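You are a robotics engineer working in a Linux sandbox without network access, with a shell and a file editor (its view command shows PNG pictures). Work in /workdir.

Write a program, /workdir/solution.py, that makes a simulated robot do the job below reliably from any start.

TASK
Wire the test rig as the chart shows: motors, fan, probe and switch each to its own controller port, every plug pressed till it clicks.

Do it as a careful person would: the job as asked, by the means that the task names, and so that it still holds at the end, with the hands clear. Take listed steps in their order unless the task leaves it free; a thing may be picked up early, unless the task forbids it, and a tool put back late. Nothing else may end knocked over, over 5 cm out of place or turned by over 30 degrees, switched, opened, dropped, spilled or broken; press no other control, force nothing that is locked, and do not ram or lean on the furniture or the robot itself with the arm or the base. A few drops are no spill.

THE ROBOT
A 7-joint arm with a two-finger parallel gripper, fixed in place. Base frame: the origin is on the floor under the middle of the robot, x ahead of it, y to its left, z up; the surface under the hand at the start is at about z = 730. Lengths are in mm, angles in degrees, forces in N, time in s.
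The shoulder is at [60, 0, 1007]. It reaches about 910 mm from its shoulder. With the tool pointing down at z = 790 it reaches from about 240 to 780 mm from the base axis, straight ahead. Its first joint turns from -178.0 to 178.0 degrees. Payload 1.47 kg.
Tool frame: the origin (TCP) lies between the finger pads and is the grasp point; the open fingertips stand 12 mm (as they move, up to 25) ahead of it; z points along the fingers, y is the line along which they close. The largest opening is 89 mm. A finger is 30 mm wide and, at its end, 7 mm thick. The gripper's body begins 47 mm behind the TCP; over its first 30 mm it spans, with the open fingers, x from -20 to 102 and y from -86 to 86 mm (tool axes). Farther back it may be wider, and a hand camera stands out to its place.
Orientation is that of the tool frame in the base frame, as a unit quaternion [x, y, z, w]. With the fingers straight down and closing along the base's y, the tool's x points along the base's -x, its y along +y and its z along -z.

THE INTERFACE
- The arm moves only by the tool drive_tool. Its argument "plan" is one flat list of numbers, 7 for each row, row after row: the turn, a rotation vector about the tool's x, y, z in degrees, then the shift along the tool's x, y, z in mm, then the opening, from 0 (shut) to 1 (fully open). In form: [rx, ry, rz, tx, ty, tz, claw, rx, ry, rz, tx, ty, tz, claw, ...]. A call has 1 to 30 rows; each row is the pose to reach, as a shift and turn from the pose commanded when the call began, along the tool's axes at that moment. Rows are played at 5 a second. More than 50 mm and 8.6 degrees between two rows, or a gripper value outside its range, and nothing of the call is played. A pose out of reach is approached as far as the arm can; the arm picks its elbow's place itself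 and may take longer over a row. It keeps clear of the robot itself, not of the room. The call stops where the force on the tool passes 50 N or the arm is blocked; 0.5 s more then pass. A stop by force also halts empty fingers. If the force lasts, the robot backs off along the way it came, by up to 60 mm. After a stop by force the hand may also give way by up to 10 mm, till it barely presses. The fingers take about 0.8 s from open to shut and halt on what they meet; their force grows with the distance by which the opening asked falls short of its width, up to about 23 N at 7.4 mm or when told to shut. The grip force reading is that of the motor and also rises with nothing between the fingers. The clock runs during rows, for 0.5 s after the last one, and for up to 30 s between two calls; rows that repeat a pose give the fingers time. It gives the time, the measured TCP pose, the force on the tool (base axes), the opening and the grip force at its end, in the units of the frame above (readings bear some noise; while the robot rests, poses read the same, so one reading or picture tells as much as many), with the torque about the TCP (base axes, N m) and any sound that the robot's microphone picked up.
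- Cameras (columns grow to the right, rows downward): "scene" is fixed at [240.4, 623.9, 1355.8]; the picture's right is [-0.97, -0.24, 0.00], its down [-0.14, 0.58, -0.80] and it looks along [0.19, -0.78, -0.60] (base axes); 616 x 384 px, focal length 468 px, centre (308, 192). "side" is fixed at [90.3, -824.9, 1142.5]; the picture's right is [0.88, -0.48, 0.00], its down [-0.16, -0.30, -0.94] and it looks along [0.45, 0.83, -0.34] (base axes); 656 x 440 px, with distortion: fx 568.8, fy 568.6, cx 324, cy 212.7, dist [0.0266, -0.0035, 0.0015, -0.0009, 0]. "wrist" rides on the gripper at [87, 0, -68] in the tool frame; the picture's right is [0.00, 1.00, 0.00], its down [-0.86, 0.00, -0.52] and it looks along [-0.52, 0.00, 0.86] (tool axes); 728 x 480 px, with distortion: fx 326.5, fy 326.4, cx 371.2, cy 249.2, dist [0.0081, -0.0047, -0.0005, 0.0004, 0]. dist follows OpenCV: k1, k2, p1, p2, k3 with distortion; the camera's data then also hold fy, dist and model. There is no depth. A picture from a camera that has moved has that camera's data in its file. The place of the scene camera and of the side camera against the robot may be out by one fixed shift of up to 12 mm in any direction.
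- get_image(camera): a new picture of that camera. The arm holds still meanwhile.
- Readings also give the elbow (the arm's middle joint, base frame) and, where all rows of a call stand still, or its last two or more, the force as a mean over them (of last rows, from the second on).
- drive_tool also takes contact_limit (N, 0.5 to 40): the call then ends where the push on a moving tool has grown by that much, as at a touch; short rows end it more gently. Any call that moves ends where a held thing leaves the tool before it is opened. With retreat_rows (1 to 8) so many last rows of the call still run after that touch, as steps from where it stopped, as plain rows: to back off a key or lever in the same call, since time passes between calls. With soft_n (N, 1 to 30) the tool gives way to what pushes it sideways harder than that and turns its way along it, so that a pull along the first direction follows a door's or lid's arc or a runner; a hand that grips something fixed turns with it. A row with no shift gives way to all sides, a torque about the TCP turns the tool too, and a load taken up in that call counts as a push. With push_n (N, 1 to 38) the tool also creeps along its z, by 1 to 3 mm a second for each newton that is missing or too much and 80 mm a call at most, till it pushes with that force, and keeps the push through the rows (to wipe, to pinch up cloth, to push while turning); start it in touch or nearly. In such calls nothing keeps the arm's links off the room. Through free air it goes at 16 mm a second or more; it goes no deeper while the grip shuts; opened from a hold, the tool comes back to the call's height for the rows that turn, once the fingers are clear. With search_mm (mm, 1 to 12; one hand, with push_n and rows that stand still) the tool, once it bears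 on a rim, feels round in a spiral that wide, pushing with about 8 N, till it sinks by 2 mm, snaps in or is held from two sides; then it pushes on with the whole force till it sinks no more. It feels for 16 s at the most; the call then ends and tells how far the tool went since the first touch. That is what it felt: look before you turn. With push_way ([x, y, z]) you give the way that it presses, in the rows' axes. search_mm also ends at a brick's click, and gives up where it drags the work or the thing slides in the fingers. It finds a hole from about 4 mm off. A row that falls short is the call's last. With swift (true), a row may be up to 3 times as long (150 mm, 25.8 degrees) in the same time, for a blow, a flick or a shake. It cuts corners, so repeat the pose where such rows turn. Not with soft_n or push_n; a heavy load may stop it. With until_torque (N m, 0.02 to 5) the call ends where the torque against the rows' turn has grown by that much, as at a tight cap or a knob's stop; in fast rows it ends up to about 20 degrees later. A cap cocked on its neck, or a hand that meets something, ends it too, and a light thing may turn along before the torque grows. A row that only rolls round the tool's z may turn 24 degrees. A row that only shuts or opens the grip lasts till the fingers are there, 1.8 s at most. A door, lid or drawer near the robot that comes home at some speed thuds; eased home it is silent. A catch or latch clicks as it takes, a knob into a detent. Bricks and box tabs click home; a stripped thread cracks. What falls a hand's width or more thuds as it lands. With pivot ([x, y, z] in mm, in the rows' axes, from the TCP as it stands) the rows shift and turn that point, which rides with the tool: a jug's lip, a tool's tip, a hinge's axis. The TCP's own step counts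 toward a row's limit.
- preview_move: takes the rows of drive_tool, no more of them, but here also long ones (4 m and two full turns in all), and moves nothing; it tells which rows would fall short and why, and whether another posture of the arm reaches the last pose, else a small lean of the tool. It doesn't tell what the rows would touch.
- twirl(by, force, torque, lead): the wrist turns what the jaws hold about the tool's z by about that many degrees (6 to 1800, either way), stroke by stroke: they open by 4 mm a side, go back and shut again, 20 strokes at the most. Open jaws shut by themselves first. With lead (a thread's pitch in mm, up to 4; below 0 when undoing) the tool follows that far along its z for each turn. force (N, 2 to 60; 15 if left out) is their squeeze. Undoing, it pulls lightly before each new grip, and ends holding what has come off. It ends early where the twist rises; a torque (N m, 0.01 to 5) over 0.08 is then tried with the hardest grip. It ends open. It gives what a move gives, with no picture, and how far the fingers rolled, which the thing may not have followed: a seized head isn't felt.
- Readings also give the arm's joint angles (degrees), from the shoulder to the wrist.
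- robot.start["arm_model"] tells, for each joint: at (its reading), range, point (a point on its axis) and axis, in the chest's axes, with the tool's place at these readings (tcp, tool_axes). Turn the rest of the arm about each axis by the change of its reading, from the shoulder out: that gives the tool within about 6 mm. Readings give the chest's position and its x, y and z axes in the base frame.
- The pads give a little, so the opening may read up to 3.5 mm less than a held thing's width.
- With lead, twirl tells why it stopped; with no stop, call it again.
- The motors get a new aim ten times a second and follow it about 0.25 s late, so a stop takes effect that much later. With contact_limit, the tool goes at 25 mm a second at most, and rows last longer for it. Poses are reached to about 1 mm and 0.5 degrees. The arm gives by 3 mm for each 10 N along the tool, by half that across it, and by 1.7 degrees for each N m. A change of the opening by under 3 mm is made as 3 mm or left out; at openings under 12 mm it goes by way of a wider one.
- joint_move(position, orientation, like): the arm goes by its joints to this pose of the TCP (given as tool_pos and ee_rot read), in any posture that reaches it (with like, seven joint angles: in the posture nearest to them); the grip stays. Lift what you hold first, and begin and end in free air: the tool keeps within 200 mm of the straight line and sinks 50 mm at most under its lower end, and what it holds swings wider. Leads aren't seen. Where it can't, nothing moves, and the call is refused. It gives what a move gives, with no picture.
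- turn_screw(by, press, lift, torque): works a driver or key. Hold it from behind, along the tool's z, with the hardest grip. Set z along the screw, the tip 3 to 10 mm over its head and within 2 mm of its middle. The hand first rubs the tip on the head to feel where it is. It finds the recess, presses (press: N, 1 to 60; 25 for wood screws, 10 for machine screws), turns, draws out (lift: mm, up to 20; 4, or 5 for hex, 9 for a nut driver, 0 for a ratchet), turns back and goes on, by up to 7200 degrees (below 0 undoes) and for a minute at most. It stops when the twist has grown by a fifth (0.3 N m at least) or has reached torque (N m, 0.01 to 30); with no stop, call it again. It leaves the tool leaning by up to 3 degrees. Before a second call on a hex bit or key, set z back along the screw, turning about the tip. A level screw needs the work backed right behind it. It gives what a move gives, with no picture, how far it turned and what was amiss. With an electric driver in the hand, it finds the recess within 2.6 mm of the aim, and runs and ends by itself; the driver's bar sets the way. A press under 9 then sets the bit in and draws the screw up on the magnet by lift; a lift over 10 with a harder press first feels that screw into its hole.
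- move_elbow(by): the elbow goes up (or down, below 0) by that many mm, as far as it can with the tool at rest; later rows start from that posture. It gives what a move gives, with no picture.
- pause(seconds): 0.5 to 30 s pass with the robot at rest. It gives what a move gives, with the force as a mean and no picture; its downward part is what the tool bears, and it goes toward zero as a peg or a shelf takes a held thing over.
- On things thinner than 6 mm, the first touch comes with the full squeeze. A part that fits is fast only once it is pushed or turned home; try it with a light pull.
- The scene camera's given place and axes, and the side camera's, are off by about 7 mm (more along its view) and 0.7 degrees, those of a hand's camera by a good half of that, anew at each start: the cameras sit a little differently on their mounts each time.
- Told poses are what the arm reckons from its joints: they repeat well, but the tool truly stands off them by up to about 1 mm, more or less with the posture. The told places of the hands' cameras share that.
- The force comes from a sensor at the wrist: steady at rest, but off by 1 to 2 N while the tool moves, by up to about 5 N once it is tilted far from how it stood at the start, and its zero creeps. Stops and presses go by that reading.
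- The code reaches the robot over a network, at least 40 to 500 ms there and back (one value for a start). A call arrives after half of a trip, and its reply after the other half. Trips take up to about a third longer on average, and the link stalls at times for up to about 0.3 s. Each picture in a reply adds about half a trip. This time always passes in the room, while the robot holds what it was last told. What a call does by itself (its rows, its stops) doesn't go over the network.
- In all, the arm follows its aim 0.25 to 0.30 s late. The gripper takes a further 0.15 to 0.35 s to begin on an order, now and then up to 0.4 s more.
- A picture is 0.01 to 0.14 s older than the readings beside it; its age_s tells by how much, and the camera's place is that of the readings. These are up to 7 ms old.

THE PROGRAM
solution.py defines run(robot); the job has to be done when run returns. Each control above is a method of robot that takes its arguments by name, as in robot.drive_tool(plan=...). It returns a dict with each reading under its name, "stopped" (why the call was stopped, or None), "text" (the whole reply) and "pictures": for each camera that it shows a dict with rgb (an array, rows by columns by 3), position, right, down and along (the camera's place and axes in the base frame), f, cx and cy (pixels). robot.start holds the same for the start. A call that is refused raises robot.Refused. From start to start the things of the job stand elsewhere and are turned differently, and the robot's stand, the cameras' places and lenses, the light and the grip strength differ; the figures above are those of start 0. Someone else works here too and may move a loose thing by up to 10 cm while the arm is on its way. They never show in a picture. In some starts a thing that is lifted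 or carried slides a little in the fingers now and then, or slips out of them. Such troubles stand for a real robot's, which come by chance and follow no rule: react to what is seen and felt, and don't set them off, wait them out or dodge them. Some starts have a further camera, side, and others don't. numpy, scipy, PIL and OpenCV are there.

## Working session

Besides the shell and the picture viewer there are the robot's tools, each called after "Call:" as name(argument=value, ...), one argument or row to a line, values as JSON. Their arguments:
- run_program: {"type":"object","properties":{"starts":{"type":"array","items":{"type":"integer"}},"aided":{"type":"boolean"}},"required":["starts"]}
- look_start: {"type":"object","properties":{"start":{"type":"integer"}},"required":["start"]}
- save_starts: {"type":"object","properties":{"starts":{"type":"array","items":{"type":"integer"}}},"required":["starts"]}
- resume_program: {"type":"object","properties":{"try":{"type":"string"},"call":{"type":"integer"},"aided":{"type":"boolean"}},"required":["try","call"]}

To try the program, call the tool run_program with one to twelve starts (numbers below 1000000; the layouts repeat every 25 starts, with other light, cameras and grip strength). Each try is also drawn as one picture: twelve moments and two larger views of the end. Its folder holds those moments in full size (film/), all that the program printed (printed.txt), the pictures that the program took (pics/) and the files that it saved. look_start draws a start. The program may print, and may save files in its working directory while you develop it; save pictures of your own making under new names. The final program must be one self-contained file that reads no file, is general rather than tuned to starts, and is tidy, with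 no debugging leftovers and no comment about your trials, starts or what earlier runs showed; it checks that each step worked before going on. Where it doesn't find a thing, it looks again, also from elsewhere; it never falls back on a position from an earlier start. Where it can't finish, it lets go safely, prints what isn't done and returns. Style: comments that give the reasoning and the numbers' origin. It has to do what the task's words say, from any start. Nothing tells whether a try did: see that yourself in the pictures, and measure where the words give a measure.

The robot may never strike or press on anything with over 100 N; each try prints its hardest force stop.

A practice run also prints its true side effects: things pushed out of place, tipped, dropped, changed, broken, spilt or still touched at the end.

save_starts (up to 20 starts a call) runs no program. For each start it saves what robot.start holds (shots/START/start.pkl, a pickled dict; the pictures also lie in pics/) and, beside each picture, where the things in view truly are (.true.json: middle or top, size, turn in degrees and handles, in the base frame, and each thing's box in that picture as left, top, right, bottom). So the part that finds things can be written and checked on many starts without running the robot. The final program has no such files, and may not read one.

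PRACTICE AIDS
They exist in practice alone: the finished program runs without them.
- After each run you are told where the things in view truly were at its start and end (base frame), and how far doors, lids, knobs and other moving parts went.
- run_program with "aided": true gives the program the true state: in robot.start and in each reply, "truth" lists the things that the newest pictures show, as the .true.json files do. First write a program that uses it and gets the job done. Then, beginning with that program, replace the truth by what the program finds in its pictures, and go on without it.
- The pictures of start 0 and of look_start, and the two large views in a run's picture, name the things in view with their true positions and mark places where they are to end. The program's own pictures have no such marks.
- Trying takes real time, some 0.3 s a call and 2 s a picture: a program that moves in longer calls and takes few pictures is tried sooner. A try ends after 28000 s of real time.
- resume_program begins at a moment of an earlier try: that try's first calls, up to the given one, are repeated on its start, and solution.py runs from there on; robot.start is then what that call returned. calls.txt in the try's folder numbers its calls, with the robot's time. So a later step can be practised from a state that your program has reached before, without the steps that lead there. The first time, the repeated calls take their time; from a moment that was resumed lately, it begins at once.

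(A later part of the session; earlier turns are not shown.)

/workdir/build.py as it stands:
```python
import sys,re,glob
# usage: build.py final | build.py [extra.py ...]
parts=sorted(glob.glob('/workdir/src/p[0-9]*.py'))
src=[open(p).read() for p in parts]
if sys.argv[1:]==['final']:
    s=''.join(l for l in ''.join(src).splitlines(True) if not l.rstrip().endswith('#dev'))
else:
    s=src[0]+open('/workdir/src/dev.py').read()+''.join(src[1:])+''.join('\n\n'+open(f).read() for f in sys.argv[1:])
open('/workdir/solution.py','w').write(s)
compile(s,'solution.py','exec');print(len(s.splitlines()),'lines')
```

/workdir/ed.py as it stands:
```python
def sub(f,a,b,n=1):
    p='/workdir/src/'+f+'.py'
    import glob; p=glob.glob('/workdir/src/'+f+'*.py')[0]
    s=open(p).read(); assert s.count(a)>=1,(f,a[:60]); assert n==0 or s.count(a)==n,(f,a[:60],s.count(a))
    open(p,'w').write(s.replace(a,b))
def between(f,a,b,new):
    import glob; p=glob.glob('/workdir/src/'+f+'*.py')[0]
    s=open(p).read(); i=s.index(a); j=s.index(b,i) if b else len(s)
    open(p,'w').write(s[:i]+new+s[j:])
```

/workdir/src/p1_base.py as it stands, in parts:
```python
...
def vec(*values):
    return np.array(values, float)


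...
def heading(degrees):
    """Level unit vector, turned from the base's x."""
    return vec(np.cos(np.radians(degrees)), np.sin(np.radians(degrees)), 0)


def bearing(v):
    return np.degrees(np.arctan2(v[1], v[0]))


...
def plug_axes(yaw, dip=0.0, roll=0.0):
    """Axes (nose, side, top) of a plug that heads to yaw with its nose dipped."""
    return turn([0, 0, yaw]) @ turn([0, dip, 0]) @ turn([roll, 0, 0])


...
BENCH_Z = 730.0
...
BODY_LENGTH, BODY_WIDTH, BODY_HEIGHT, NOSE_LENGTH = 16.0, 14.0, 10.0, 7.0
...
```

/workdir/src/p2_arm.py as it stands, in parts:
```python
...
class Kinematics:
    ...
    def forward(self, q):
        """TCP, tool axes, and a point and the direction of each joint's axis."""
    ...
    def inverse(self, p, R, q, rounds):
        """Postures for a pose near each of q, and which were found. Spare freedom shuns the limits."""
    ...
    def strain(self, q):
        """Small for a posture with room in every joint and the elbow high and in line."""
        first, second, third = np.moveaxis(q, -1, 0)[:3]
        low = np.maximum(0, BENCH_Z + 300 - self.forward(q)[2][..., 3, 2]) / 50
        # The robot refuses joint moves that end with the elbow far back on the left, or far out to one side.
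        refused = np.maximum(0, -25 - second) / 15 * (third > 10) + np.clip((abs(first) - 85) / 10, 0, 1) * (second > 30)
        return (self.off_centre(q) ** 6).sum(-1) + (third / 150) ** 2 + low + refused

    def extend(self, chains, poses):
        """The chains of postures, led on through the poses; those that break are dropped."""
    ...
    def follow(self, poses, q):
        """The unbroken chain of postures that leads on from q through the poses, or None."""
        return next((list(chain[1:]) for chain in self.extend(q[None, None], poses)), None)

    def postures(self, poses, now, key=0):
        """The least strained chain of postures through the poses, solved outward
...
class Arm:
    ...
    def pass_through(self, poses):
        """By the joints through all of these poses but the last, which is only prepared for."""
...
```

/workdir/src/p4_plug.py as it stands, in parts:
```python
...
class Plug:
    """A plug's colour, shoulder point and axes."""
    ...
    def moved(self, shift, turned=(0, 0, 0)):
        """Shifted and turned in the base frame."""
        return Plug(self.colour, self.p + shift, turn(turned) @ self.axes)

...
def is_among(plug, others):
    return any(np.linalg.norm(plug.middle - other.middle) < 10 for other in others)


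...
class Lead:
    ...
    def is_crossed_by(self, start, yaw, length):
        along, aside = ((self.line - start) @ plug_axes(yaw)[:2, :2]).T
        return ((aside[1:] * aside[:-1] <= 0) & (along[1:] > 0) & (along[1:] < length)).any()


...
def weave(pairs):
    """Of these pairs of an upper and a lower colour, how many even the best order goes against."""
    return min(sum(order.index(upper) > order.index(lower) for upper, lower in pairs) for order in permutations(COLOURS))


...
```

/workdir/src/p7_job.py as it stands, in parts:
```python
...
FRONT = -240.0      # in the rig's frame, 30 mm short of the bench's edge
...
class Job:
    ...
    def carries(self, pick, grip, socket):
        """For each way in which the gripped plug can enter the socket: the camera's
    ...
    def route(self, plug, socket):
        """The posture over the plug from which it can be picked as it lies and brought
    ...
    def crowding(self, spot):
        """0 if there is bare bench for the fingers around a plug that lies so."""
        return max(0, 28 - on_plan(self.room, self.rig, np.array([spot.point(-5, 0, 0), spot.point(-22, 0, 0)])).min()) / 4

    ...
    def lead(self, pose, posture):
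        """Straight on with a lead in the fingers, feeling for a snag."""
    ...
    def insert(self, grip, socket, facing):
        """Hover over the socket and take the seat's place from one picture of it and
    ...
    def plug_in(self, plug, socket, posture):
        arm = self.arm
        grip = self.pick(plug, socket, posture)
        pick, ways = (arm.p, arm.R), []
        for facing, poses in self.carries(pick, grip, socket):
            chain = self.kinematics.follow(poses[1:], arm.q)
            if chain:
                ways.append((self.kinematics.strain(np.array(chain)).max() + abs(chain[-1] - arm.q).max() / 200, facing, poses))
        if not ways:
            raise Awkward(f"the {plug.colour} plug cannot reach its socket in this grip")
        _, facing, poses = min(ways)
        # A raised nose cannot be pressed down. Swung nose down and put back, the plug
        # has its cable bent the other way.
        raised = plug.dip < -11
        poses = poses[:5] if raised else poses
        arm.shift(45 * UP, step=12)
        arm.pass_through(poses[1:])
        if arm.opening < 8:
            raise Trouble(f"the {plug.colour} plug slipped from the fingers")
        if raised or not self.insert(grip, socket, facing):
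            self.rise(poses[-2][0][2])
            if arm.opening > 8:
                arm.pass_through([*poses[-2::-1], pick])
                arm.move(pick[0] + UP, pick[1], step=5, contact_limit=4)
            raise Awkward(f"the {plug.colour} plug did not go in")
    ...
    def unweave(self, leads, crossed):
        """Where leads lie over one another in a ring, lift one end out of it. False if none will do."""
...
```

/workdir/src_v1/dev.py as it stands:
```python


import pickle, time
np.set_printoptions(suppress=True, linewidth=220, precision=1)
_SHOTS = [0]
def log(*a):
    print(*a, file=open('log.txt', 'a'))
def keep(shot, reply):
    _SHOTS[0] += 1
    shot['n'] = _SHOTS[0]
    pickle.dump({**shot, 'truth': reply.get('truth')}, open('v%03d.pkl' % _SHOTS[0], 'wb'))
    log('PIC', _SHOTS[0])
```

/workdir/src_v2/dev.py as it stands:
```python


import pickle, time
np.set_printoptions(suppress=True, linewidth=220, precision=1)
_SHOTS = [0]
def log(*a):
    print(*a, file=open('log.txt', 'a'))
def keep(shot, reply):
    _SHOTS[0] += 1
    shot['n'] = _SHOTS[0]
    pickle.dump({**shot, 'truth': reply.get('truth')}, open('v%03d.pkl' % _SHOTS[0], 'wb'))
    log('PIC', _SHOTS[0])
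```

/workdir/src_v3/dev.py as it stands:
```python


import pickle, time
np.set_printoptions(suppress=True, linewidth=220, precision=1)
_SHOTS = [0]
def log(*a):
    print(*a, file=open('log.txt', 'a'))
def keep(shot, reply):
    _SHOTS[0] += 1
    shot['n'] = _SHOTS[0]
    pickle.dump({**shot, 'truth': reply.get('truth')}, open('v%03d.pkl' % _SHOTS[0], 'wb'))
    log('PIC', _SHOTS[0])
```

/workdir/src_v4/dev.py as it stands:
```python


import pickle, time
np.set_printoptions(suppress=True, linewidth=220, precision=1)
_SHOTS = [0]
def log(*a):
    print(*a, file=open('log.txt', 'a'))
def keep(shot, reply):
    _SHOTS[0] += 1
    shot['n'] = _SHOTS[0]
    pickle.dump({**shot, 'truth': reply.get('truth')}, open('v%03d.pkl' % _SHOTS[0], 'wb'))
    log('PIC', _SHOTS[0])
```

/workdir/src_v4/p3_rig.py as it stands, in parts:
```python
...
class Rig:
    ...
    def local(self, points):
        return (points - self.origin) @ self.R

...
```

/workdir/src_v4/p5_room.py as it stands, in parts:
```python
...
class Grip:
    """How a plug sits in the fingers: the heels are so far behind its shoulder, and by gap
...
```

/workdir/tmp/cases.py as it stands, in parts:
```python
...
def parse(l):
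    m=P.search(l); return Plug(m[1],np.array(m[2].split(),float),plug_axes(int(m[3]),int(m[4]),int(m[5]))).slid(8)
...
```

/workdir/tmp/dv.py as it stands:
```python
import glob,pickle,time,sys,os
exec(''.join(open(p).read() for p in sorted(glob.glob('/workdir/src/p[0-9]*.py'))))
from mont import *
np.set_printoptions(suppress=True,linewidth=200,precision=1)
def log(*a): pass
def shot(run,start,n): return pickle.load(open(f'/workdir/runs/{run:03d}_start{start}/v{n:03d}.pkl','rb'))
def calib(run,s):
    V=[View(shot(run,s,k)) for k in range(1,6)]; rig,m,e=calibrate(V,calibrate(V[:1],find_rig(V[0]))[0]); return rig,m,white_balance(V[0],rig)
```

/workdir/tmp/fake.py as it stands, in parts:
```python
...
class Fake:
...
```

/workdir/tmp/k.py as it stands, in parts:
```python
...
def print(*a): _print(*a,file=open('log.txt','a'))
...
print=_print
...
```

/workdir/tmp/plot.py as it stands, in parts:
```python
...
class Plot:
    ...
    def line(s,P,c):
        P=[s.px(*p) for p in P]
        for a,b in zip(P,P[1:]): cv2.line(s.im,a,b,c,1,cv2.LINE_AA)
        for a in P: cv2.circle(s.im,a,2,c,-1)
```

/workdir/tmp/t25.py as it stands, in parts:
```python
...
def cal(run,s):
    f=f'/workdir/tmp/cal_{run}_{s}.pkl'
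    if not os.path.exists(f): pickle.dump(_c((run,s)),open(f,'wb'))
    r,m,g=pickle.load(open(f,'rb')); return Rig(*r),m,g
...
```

View /workdir/tmp/a.png

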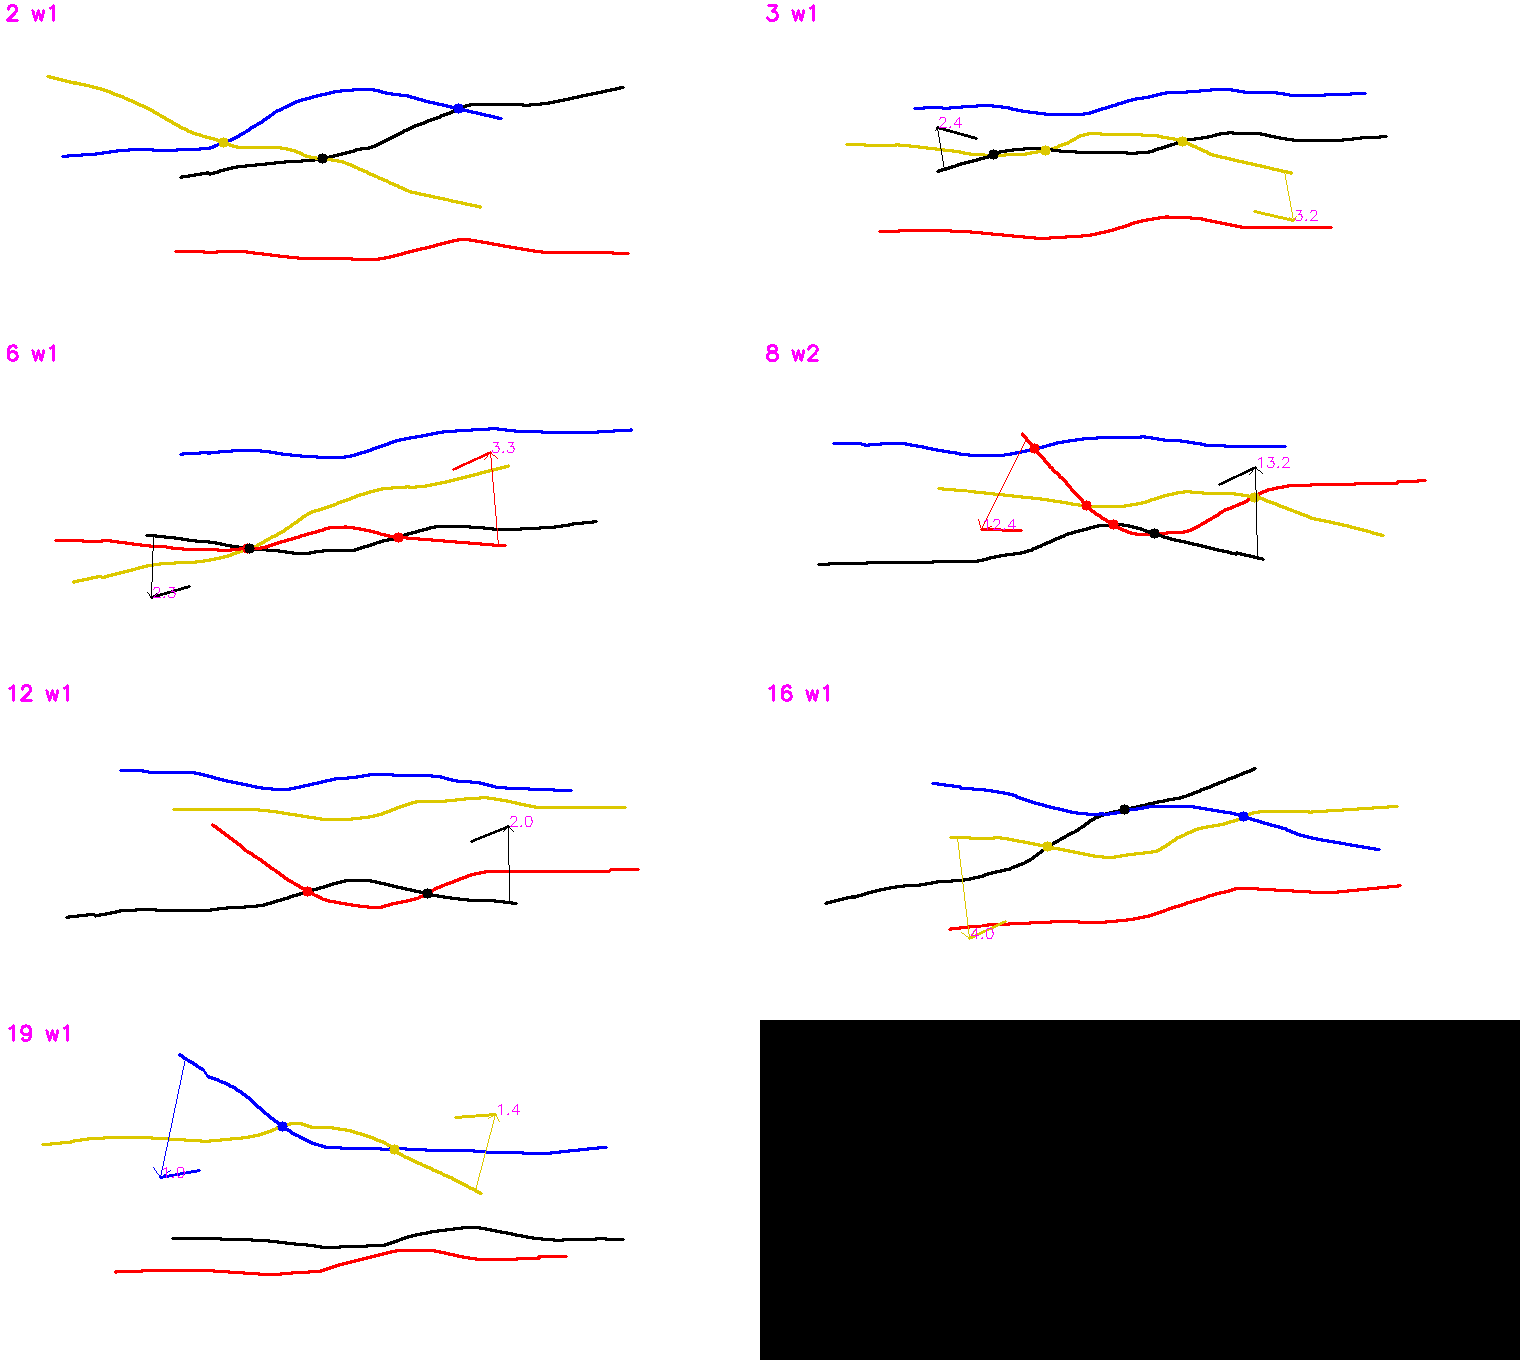

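```bash
cd /workdir && cat > /tmp/e.py <<'E'
import sys; sys.path.insert(0,'/workdir')
from ed import *
between('p7','        for by in range(-80, 81, 10):\n            yaw = bearing(plug.p[:2]','    def unweave(','''        yaws = bearing(plug.p[:2] - line[free]) + np.arange(-80, 81, 4)
        left = [weave(kept + [(lead.colour, other.colour) for other in leads
                              if other is not lead and other.is_crossed_by(line[free], yaw, free + 20)]) for yaw in yaws]
        # The cable is stiff and will not lie quite straight, so neighbouring directions count too.
        gains = weave([pair[:2] for pair in pairs]) - gaussian_filter(vec(*left), 2)
        for yaw, gain in zip(yaws, gains):
            spot = Plug(plug.colour, vec(*line[free], BENCH_Z + BODY_HEIGHT / 2) + (free + 8) * heading(yaw), plug_axes(yaw))
            x, y, _ = self.rig.local(spot.p)
            if gain > 0.4 and FRONT < x < -70 and -350 < y < 280:
                tried = sum(is_among(plug, [was]) for was in self.lifted)
                yield 8 * tried - 10 * gain + abs(yaw - yaws.mean()) / 40 + self.crowding(spot) / 2, spot

''')
E
python /tmp/e.py && cd tmp && python t64.py | grep '\['; cd ..; for s in 26 28 29 36 37; do grep -n -B9 "cannot reach" runs/023_start$s/log.txt | grep -E "PICK|grip early|   t" | tail -2 | cut -c1-170;  done; grep -c "cannot reach" runs/023*/log.txt | grep -v ":0"
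```

```text
2 0.6s blu>bla bla>yel yel>blu [blu -2.3 ok]
3 0.6s yel>bla yel>bla bla>yel [yel -7.0 ok] [bla -6.5 ok]
6 0.7s bla>yel red>yel bla>red red>bla [red -7.2 ok] [bla -7.1 ok]
8 0.6s red>bla bla>red red>blu red>yel yel>red [red -16.5 ok] [yel -8.4 ok] [bla -5.9 ok]
12 0.6s bla>red red>bla [bla -7.8 ok] [red -5.3 ok]
16 0.5s bla>blu yel>bla blu>yel [blu -5.6 ok] [yel -5.4 ok]
19 0.7s yel>blu blu>yel [blu -8.8 ok] [yel -8.1 ok]
1595-   t1676 [ 380.5 -228.   758.2] F [-3.3  4.   9.3] op 14.1 q [ -58   24   42  156 -122   72  166]  
1596-  grip early -0.8 high 3.9 gap 3.4 open 14.1
533-   t524 [ 346.7 -210.7  755. ] F [0.4 0.5 1.1] op 14.0 q [-123  -40  120  152  -72   30  164]  
534-  grip early -0.7 high 0.0 gap 0.6 open 14.0
669-   t801 [331.3 179.9 755.1] F [ 1.9  1.1 -1. ] op 14.1 q [ -34   22   32  154   79   52 -170]  
670-  grip early -0.6 high 0.0 gap 0.6 open 14.1
509-   t670 [ 380.8 -201.5  754.9] F [-0.4 -0.4  0.5] op 13.9 q [ -53   22   41  159 -123   72  168]  
510-  grip early -0.8 high 0.0 gap 0.6 open 13.9
2316-   t2404 [331.5 262.  755.6] F [ 1.6 -1.5  0.1] op 9.9 q [ 20  54   0 160 -37 -88 -22]  
2317-  grip early -0.5 high 0.0 gap 0.6 open 9.9
runs/023_start26/log.txt:2
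runs/023_start28/log.txt:1
runs/023_start29/log.txt:1
runs/023_start36/log.txt:1
runs/023_start37/log.txt:1
```

```bash
cd /workdir && cat > tmp/t65.py <<'E'
from cases import *
for s in (26,28,29,36,37):
    L=open(f'/workdir/runs/023_start{s}/log.txt').read().splitlines()
    for i,l in enumerate(L):
        if 'cannot reach' in l:
            k=max(k for k in range(i) if L[k].startswith('PICK')); plug=parse(L[k]); socket=eval(L[k][L[k].rindex('('):])
            qs=[np.array(re.search(r'q \[(.*?)\]',x)[1].split(),float) for x in L[k:i] if x.startswith('   t')]
            q0=np.array(re.search(r'q \[(.*?)\]',[x for x in L[:k] if x.startswith('   t')][-1])[1].split(),float)
            op=float(re.search(r'op (\S+)',[x for x in L[k:i] if x.startswith('   t')][-1])[1])
            j=Job(Fake(s%25)); j.rig=cal(23,s)[0]; j.arm.q=q0; K=j.kinematics
            print(s,plug,socket,'op',op); 
            for x in L[k:i]:
                if x.startswith(('refused','travel')): print('  ',x)
            print('  plan',j.route(plug,socket)); print('  real',*[q for q in qs[1:4]],qs[-1])
            grip=Grip(13,op<12); pick=K.forward(qs[-1])[:2]
            for facing,poses in j.carries(pick,grip,socket):
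                print('  ',facing,[K.follow(poses[1:n],qs[-1]) is not None for n in range(2,len(poses)+1)])
                ch,c=K.postures([pick,*poses],qs[-1]); print('  ',c,None if ch is None else np.round(ch[::2]).astype(int).tolist())
E
cd tmp; python t65.py
```

```text
26 <black [ 386.6 -247.3  738.3] y-72 d18 r11 s0.00> (0, 16, 40) op 14.1
   travel 1 37
  plan [ -60.8  -13.2   45.2  160.8 -103.9   41.5  151.6]
  real [ -57.  -12.   41.  161. -104.   42.  151.] [ -57.    3.   42.  160. -113.   55.  161.] [ -54.   17.   40.  157. -119.   66.  165.] [ -54.   23.   39.  156. -120.   70.  166.]
   180 [True, True, True, True, True, True, True]
   1.2366468573468266 [[-50, 22, 35, 156, -119, 68, 167], [-62, -3, 33, 154, -77, 20, 115], [-28, 17, -6, 118, 20, 69, 27], [22, 2, -39, 137, 48, 32, 89], [61, 38, -63, 131, 94, 27, 106]]
26 <black [ 385.9 -246.2  737.6] y-71 d17 r9 s0.00> (0, 48, 40) op 14.1
   travel 1 37
  plan [ -65.2  -15.1   49.2  161.2 -105.2   39.   152.8]
  real [ -61.  -14.   45.  162. -106.   40.  153.] [ -60.    4.   47.  159. -112.   56.  160.] [ -59.   19.   45.  157. -118.   69.  164.] [ -58.   24.   42.  156. -122.   72.  166.]
   180 [False, False, False, False, False, False, False]
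   1.2479192976030842 [[-63, 26, 46, 156, -123, 74, 165], [-76, -4, 46, 153, -75, 19, 113], [-29, 16, -4, 118, 19, 69, 27], [31, 1, -44, 138, 47, 30, 91], [68, 41, -66, 131, 95, 29, 110]]
28 <yellow [ 346.6 -231.6  734.6] y-91 d1 r-1 s0.00> (0, -48, 40) op 14.0
   travel 1 37
  plan [-74.8 -17.6  68.9 158.8 -71.   48.7 144.4]
  real [-78. -21.  72. 159. -69.  46. 144.] [-108.  -22.  103.  157.  -75.   42.  155.] [-120.  -34.  117.  154.  -73.   33.  162.] [-123.  -40.  120.  152.  -72.   30.  164.]
   180 [True, True, True, True, True, True]
   1.810500939787931 [[-62, 34, 54, 151, -101, 88, 167], [-66, -9, 43, 157, -56, 28, 118], [-52, 6, 13, 133, 23, 61, 37], [-69, -24, 66, 153, 71, 22, 116]]
29 <red [330.8 199.8 735. ] y91 d1 r1 s0.00> (0, -16, 40) op 14.1
   travel 1 27
  plan [ -35.9  -10.7   33.6  160.6   76.    72.3 -150.6]
  real [ -36.  -11.   34.  161.   76.   72. -150.] [ -36.    4.   35.  159.   78.   62. -160.] [ -34.   17.   33.  156.   79.   54. -167.] [ -34.   22.   32.  154.   79.   52. -170.]
   180 [True, True, True, True, False, False]
   2.394706099236123 [[-79, 55, 66, 159, 35, 18, -142], [-95, 36, 100, 164, -10, 20, -76], [-74, -7, 109, 138, -20, 57, -44], [-93, 45, 95, 143, -85, 40, -119]]
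36 <yellow [ 388.  -221.8  734.3] y-67 d4 r-1 s0.00> (0, -48, 40) op 13.9
   travel 1 37
  plan [ -57.6  -17.7   45.2  163.7 -105.8   37.8  153.4]
  real [ -54.  -17.   42.  164. -106.   39.  153.] [ -55.    1.   45.  162. -113.   54.  162.] [ -53.   16.   42.  160. -119.   67.  166.] [ -53.   22.   41.  159. -123.   72.  168.]
   180 [False, False, False, False, False, False, False]
   1.9899915452979915 [[-61, 25, 48, 159, -124, 75, 166], [-61, -8, 33, 157, -78, 16, 113], [-41, 12, 9, 125, 15, 68, 26], [-60, -17, 44, 151, 60, 40, 79], [-88, -43, 97, 150, 105, 33, 104]]
37 <black [341.5 279.2 735.7] y62 d-1 r-88 s0.00> (0, 48, 40) op 9.9
   travel 4 35
   refused [ 160.3   75.4 -129.5  172.7  112.8   73.4  -92.5]
   refused [ 153.9   50.8 -106.   174.4  141.1   67.3 -121.6]
  plan [ 154.7   51.1 -106.   174.5  141.7   66.6 -121.1]
  real [ 97. -42. -36. 143. -41.  65.  61.] [126.  -8. -81. 120.  38.  61. -17.] [120. -11. -74. 141.  36.  44. -24.] [ 20.  54.   0. 160. -37. -88. -22.]
   90 [False, False, False, False, False, False]
   2.1788635614265233 [[90, 25, -53, 166, 149, 72, -161], [35, -5, 11, 156, 101, 10, -116], [13, 19, 28, 118, -19, 74, -11], [3, 21, 22, 108, -36, 69, -47]]
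   -90 [False, False, False, False, False, False, False, False]
   2.1797111750702953 [[90, 25, -53, 166, 149, 72, -161], [37, -5, 8, 157, 101, 10, -116], [14, 17, 26, 119, -19, 73, -13], [2, 19, 11, 108, 9, 79, 23], [-4, 13, 2, 120, 35, 54, 65]]
```

```bash
cd /workdir && cat > /tmp/e.py <<'E'
import sys; sys.path.insert(0,'/workdir')
from ed import *
sub('p2','''        """The unbroken chain of postures that leads on from q through the poses, or None."""
        return next((list(chain[1:]) for chain in self.extend(q[None, None], poses)), None)
''','''        """An unbroken chain of postures that leads on from q through the poses, or None.
        Near a joint's limit it may take a swing of the elbow to get under way."""
        first, found = self.inverse(*poses[0], q + np.outer((0, 1, -1, 2, -2, 3, -3), (12, 0, -12, 0, 0, 0, 0)), 20)
        chains = self.extend(np.stack([np.broadcast_to(q, first.shape), first], 1)[found], poses[1:])
        return next((list(chain[1:]) for chain in chains), None)
''')
E
python /tmp/e.py; cd tmp; cat > t66.py <<'E'
from cases import *
rng=np.random.default_rng(0)
for s in (26,28,29,36,37):
    L=open(f'/workdir/runs/023_start{s}/log.txt').read().splitlines()
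    for i,l in enumerate(L):
        if 'cannot reach' in l:
            k=max(k for k in range(i) if L[k].startswith('PICK')); socket=eval(L[k][L[k].rindex('('):])
            x=[x for x in L[k:i] if x.startswith('   t')][-1]; q=np.array(re.search(r'q \[(.*?)\]',x)[1].split(),float); op=float(re.search(r'op (\S+)',x)[1])
            j=Job(Fake(s%25)); j.rig=cal(23,s)[0]; K=j.kinematics; r=np.zeros(4)
            for n in range(10):
                qq=q+rng.uniform(-.5,.5,7); grip=Grip(13,op<12); pick=K.forward(qq)[:2]; W=list(j.carries(pick,grip,socket))
                r+=[any(len(K.extend(qq[None,None],p[1:])) for f,p in W),any(len(K.extend(qq[None,None],p)) for f,p in W),any(K.follow(p[1:],qq) for f,p in W),any(K.follow(p,qq) for f,p in W)]
            print(s,r)
E
python t66.py
```

```text
26 [ 3. 10. 10. 10.]
26 [ 0. 10. 10. 10.]
28 [ 4. 10. 10. 10.]
29 [ 0.  9. 10. 10.]
36 [ 0. 10.  0. 10.]
37 [0. 0. 0. 0.]
```

```bash
cd /workdir && cat > /tmp/e.py <<'E'
import sys; sys.path.insert(0,'/workdir')
from ed import *
sub('p7','chain = self.kinematics.follow(poses[1:], arm.q)','chain = self.kinematics.follow(poses, arm.q)')
sub('p7','arm.pass_through(poses[1:])','arm.pass_through(poses)')
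sub('p2','''        refused = np.maximum(0, -25 - second) / 15 * (third > 10) + np.clip((abs(first) - 85) / 10, 0, 1) * (second > 30)
''','''        refused = np.maximum(0, -25 - second) / 15 * (third > 10) + np.interp(abs(first), (85, 95, 120, 150), (0, 1, 1, 4)) * (second > 30)
''')
E
python /tmp/e.py; python build.py; grep -h "^refused" runs/023*/log.txt | wc -l; grep -h "^refused" runs/023*/log.txt | head -30 | tr -d '\n' | sed 's/refused//g; s/\.[0-9 ]//g; s/  */ /g'; cat tmp/fake.py | head -50
```

```text
1912 lines
44
 [-40 -53 -3 170 0 56 -22] [-29 -66 -53 168 -42 56 -22] [ 123 69 -143 161 -22 47 70] [ 87 21 -109 129 55 51 100] [ 92 31 -82 146 -38 51 131] [-26 -56 2 171 3 58 -13] [ 29 -54 -33 150 -35 63 24] [ 24 -44 -44 164 -46 39 27] [ 63 -10 -91 120 5 60 -19] [ 21 -47 -60 157 -51 42 10] [ 65 -10 -95 120 2 60 -21] [ 52 -46 -73 146 -62 46 31] [-101 24 107 130 -56 44 -115] [-29 -52 -10 171 4 45 -40] [-21 -50 -7 171 4 42 -29] [-37 -62 -13 174 1 53 -46] [-37 -64 7 175 20 54 -43] [-54 -47 5 168 24 49 -65] [-21 -54 -7 173 3 44 -28] [-29 -52 -10 171 4 45 -40] [ 4 -73 -22 139 -26 91 9] [-53 -49 -3 169 16 50 -65] [-41 -64 8 173 11 64 -25] [-33 -77 -48 174 -40 63 -23] [-62 -49 5 168 25 53 -72] [-27 -91 -52 176 -46 75 -16] [-26 -94 -53 176 -48 78 -15] [ -87 16 96 125 -49 41 -115] [-32 -3 48 149 5 33 16] [-49 -10 39 155 12 33 -44]from dv import *
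class Fake:
    class Refused(Exception): pass
    def __init__(s,n): s.start=pickle.load(open(f'/workdir/shots/{n}/start.pkl','rb'))
def job_for(run,s,last,C):
    j=Job(Fake(s%25)); j.rig,j.mount,j.gain=C[s]
    V=[View(shot(run,s,n),j.mount,j.gain) for n in range(last-4,last+1)]
    j.plugs=find_plugs(V,j.rig); j.black,j.room=bench_maps(V,j.rig); j.arm.q=NEUTRAL.copy(); return j
```

```bash
cd /workdir && cat > x.py <<'E'
PATIENCE = 400.0
_plug_in, _done = Job.plug_in, set()
def plug_in(self, plug, socket, posture):
    if not self.lifted and socket not in _done:
        _done.add(socket); plug = plug.moved(np.zeros(3)); plug.dip = -11.5
        pick = self.pick; self.pick = lambda p, s, q: pick(p.moved(np.zeros(3)), s, q)
        try: return _plug_in(self, plug, socket, posture)
        finally: del self.pick
    return _plug_in(self, plug, socket, posture)
Job.plug_in = plug_in
E
python build.py x.py
```

```text
1924 lines
```

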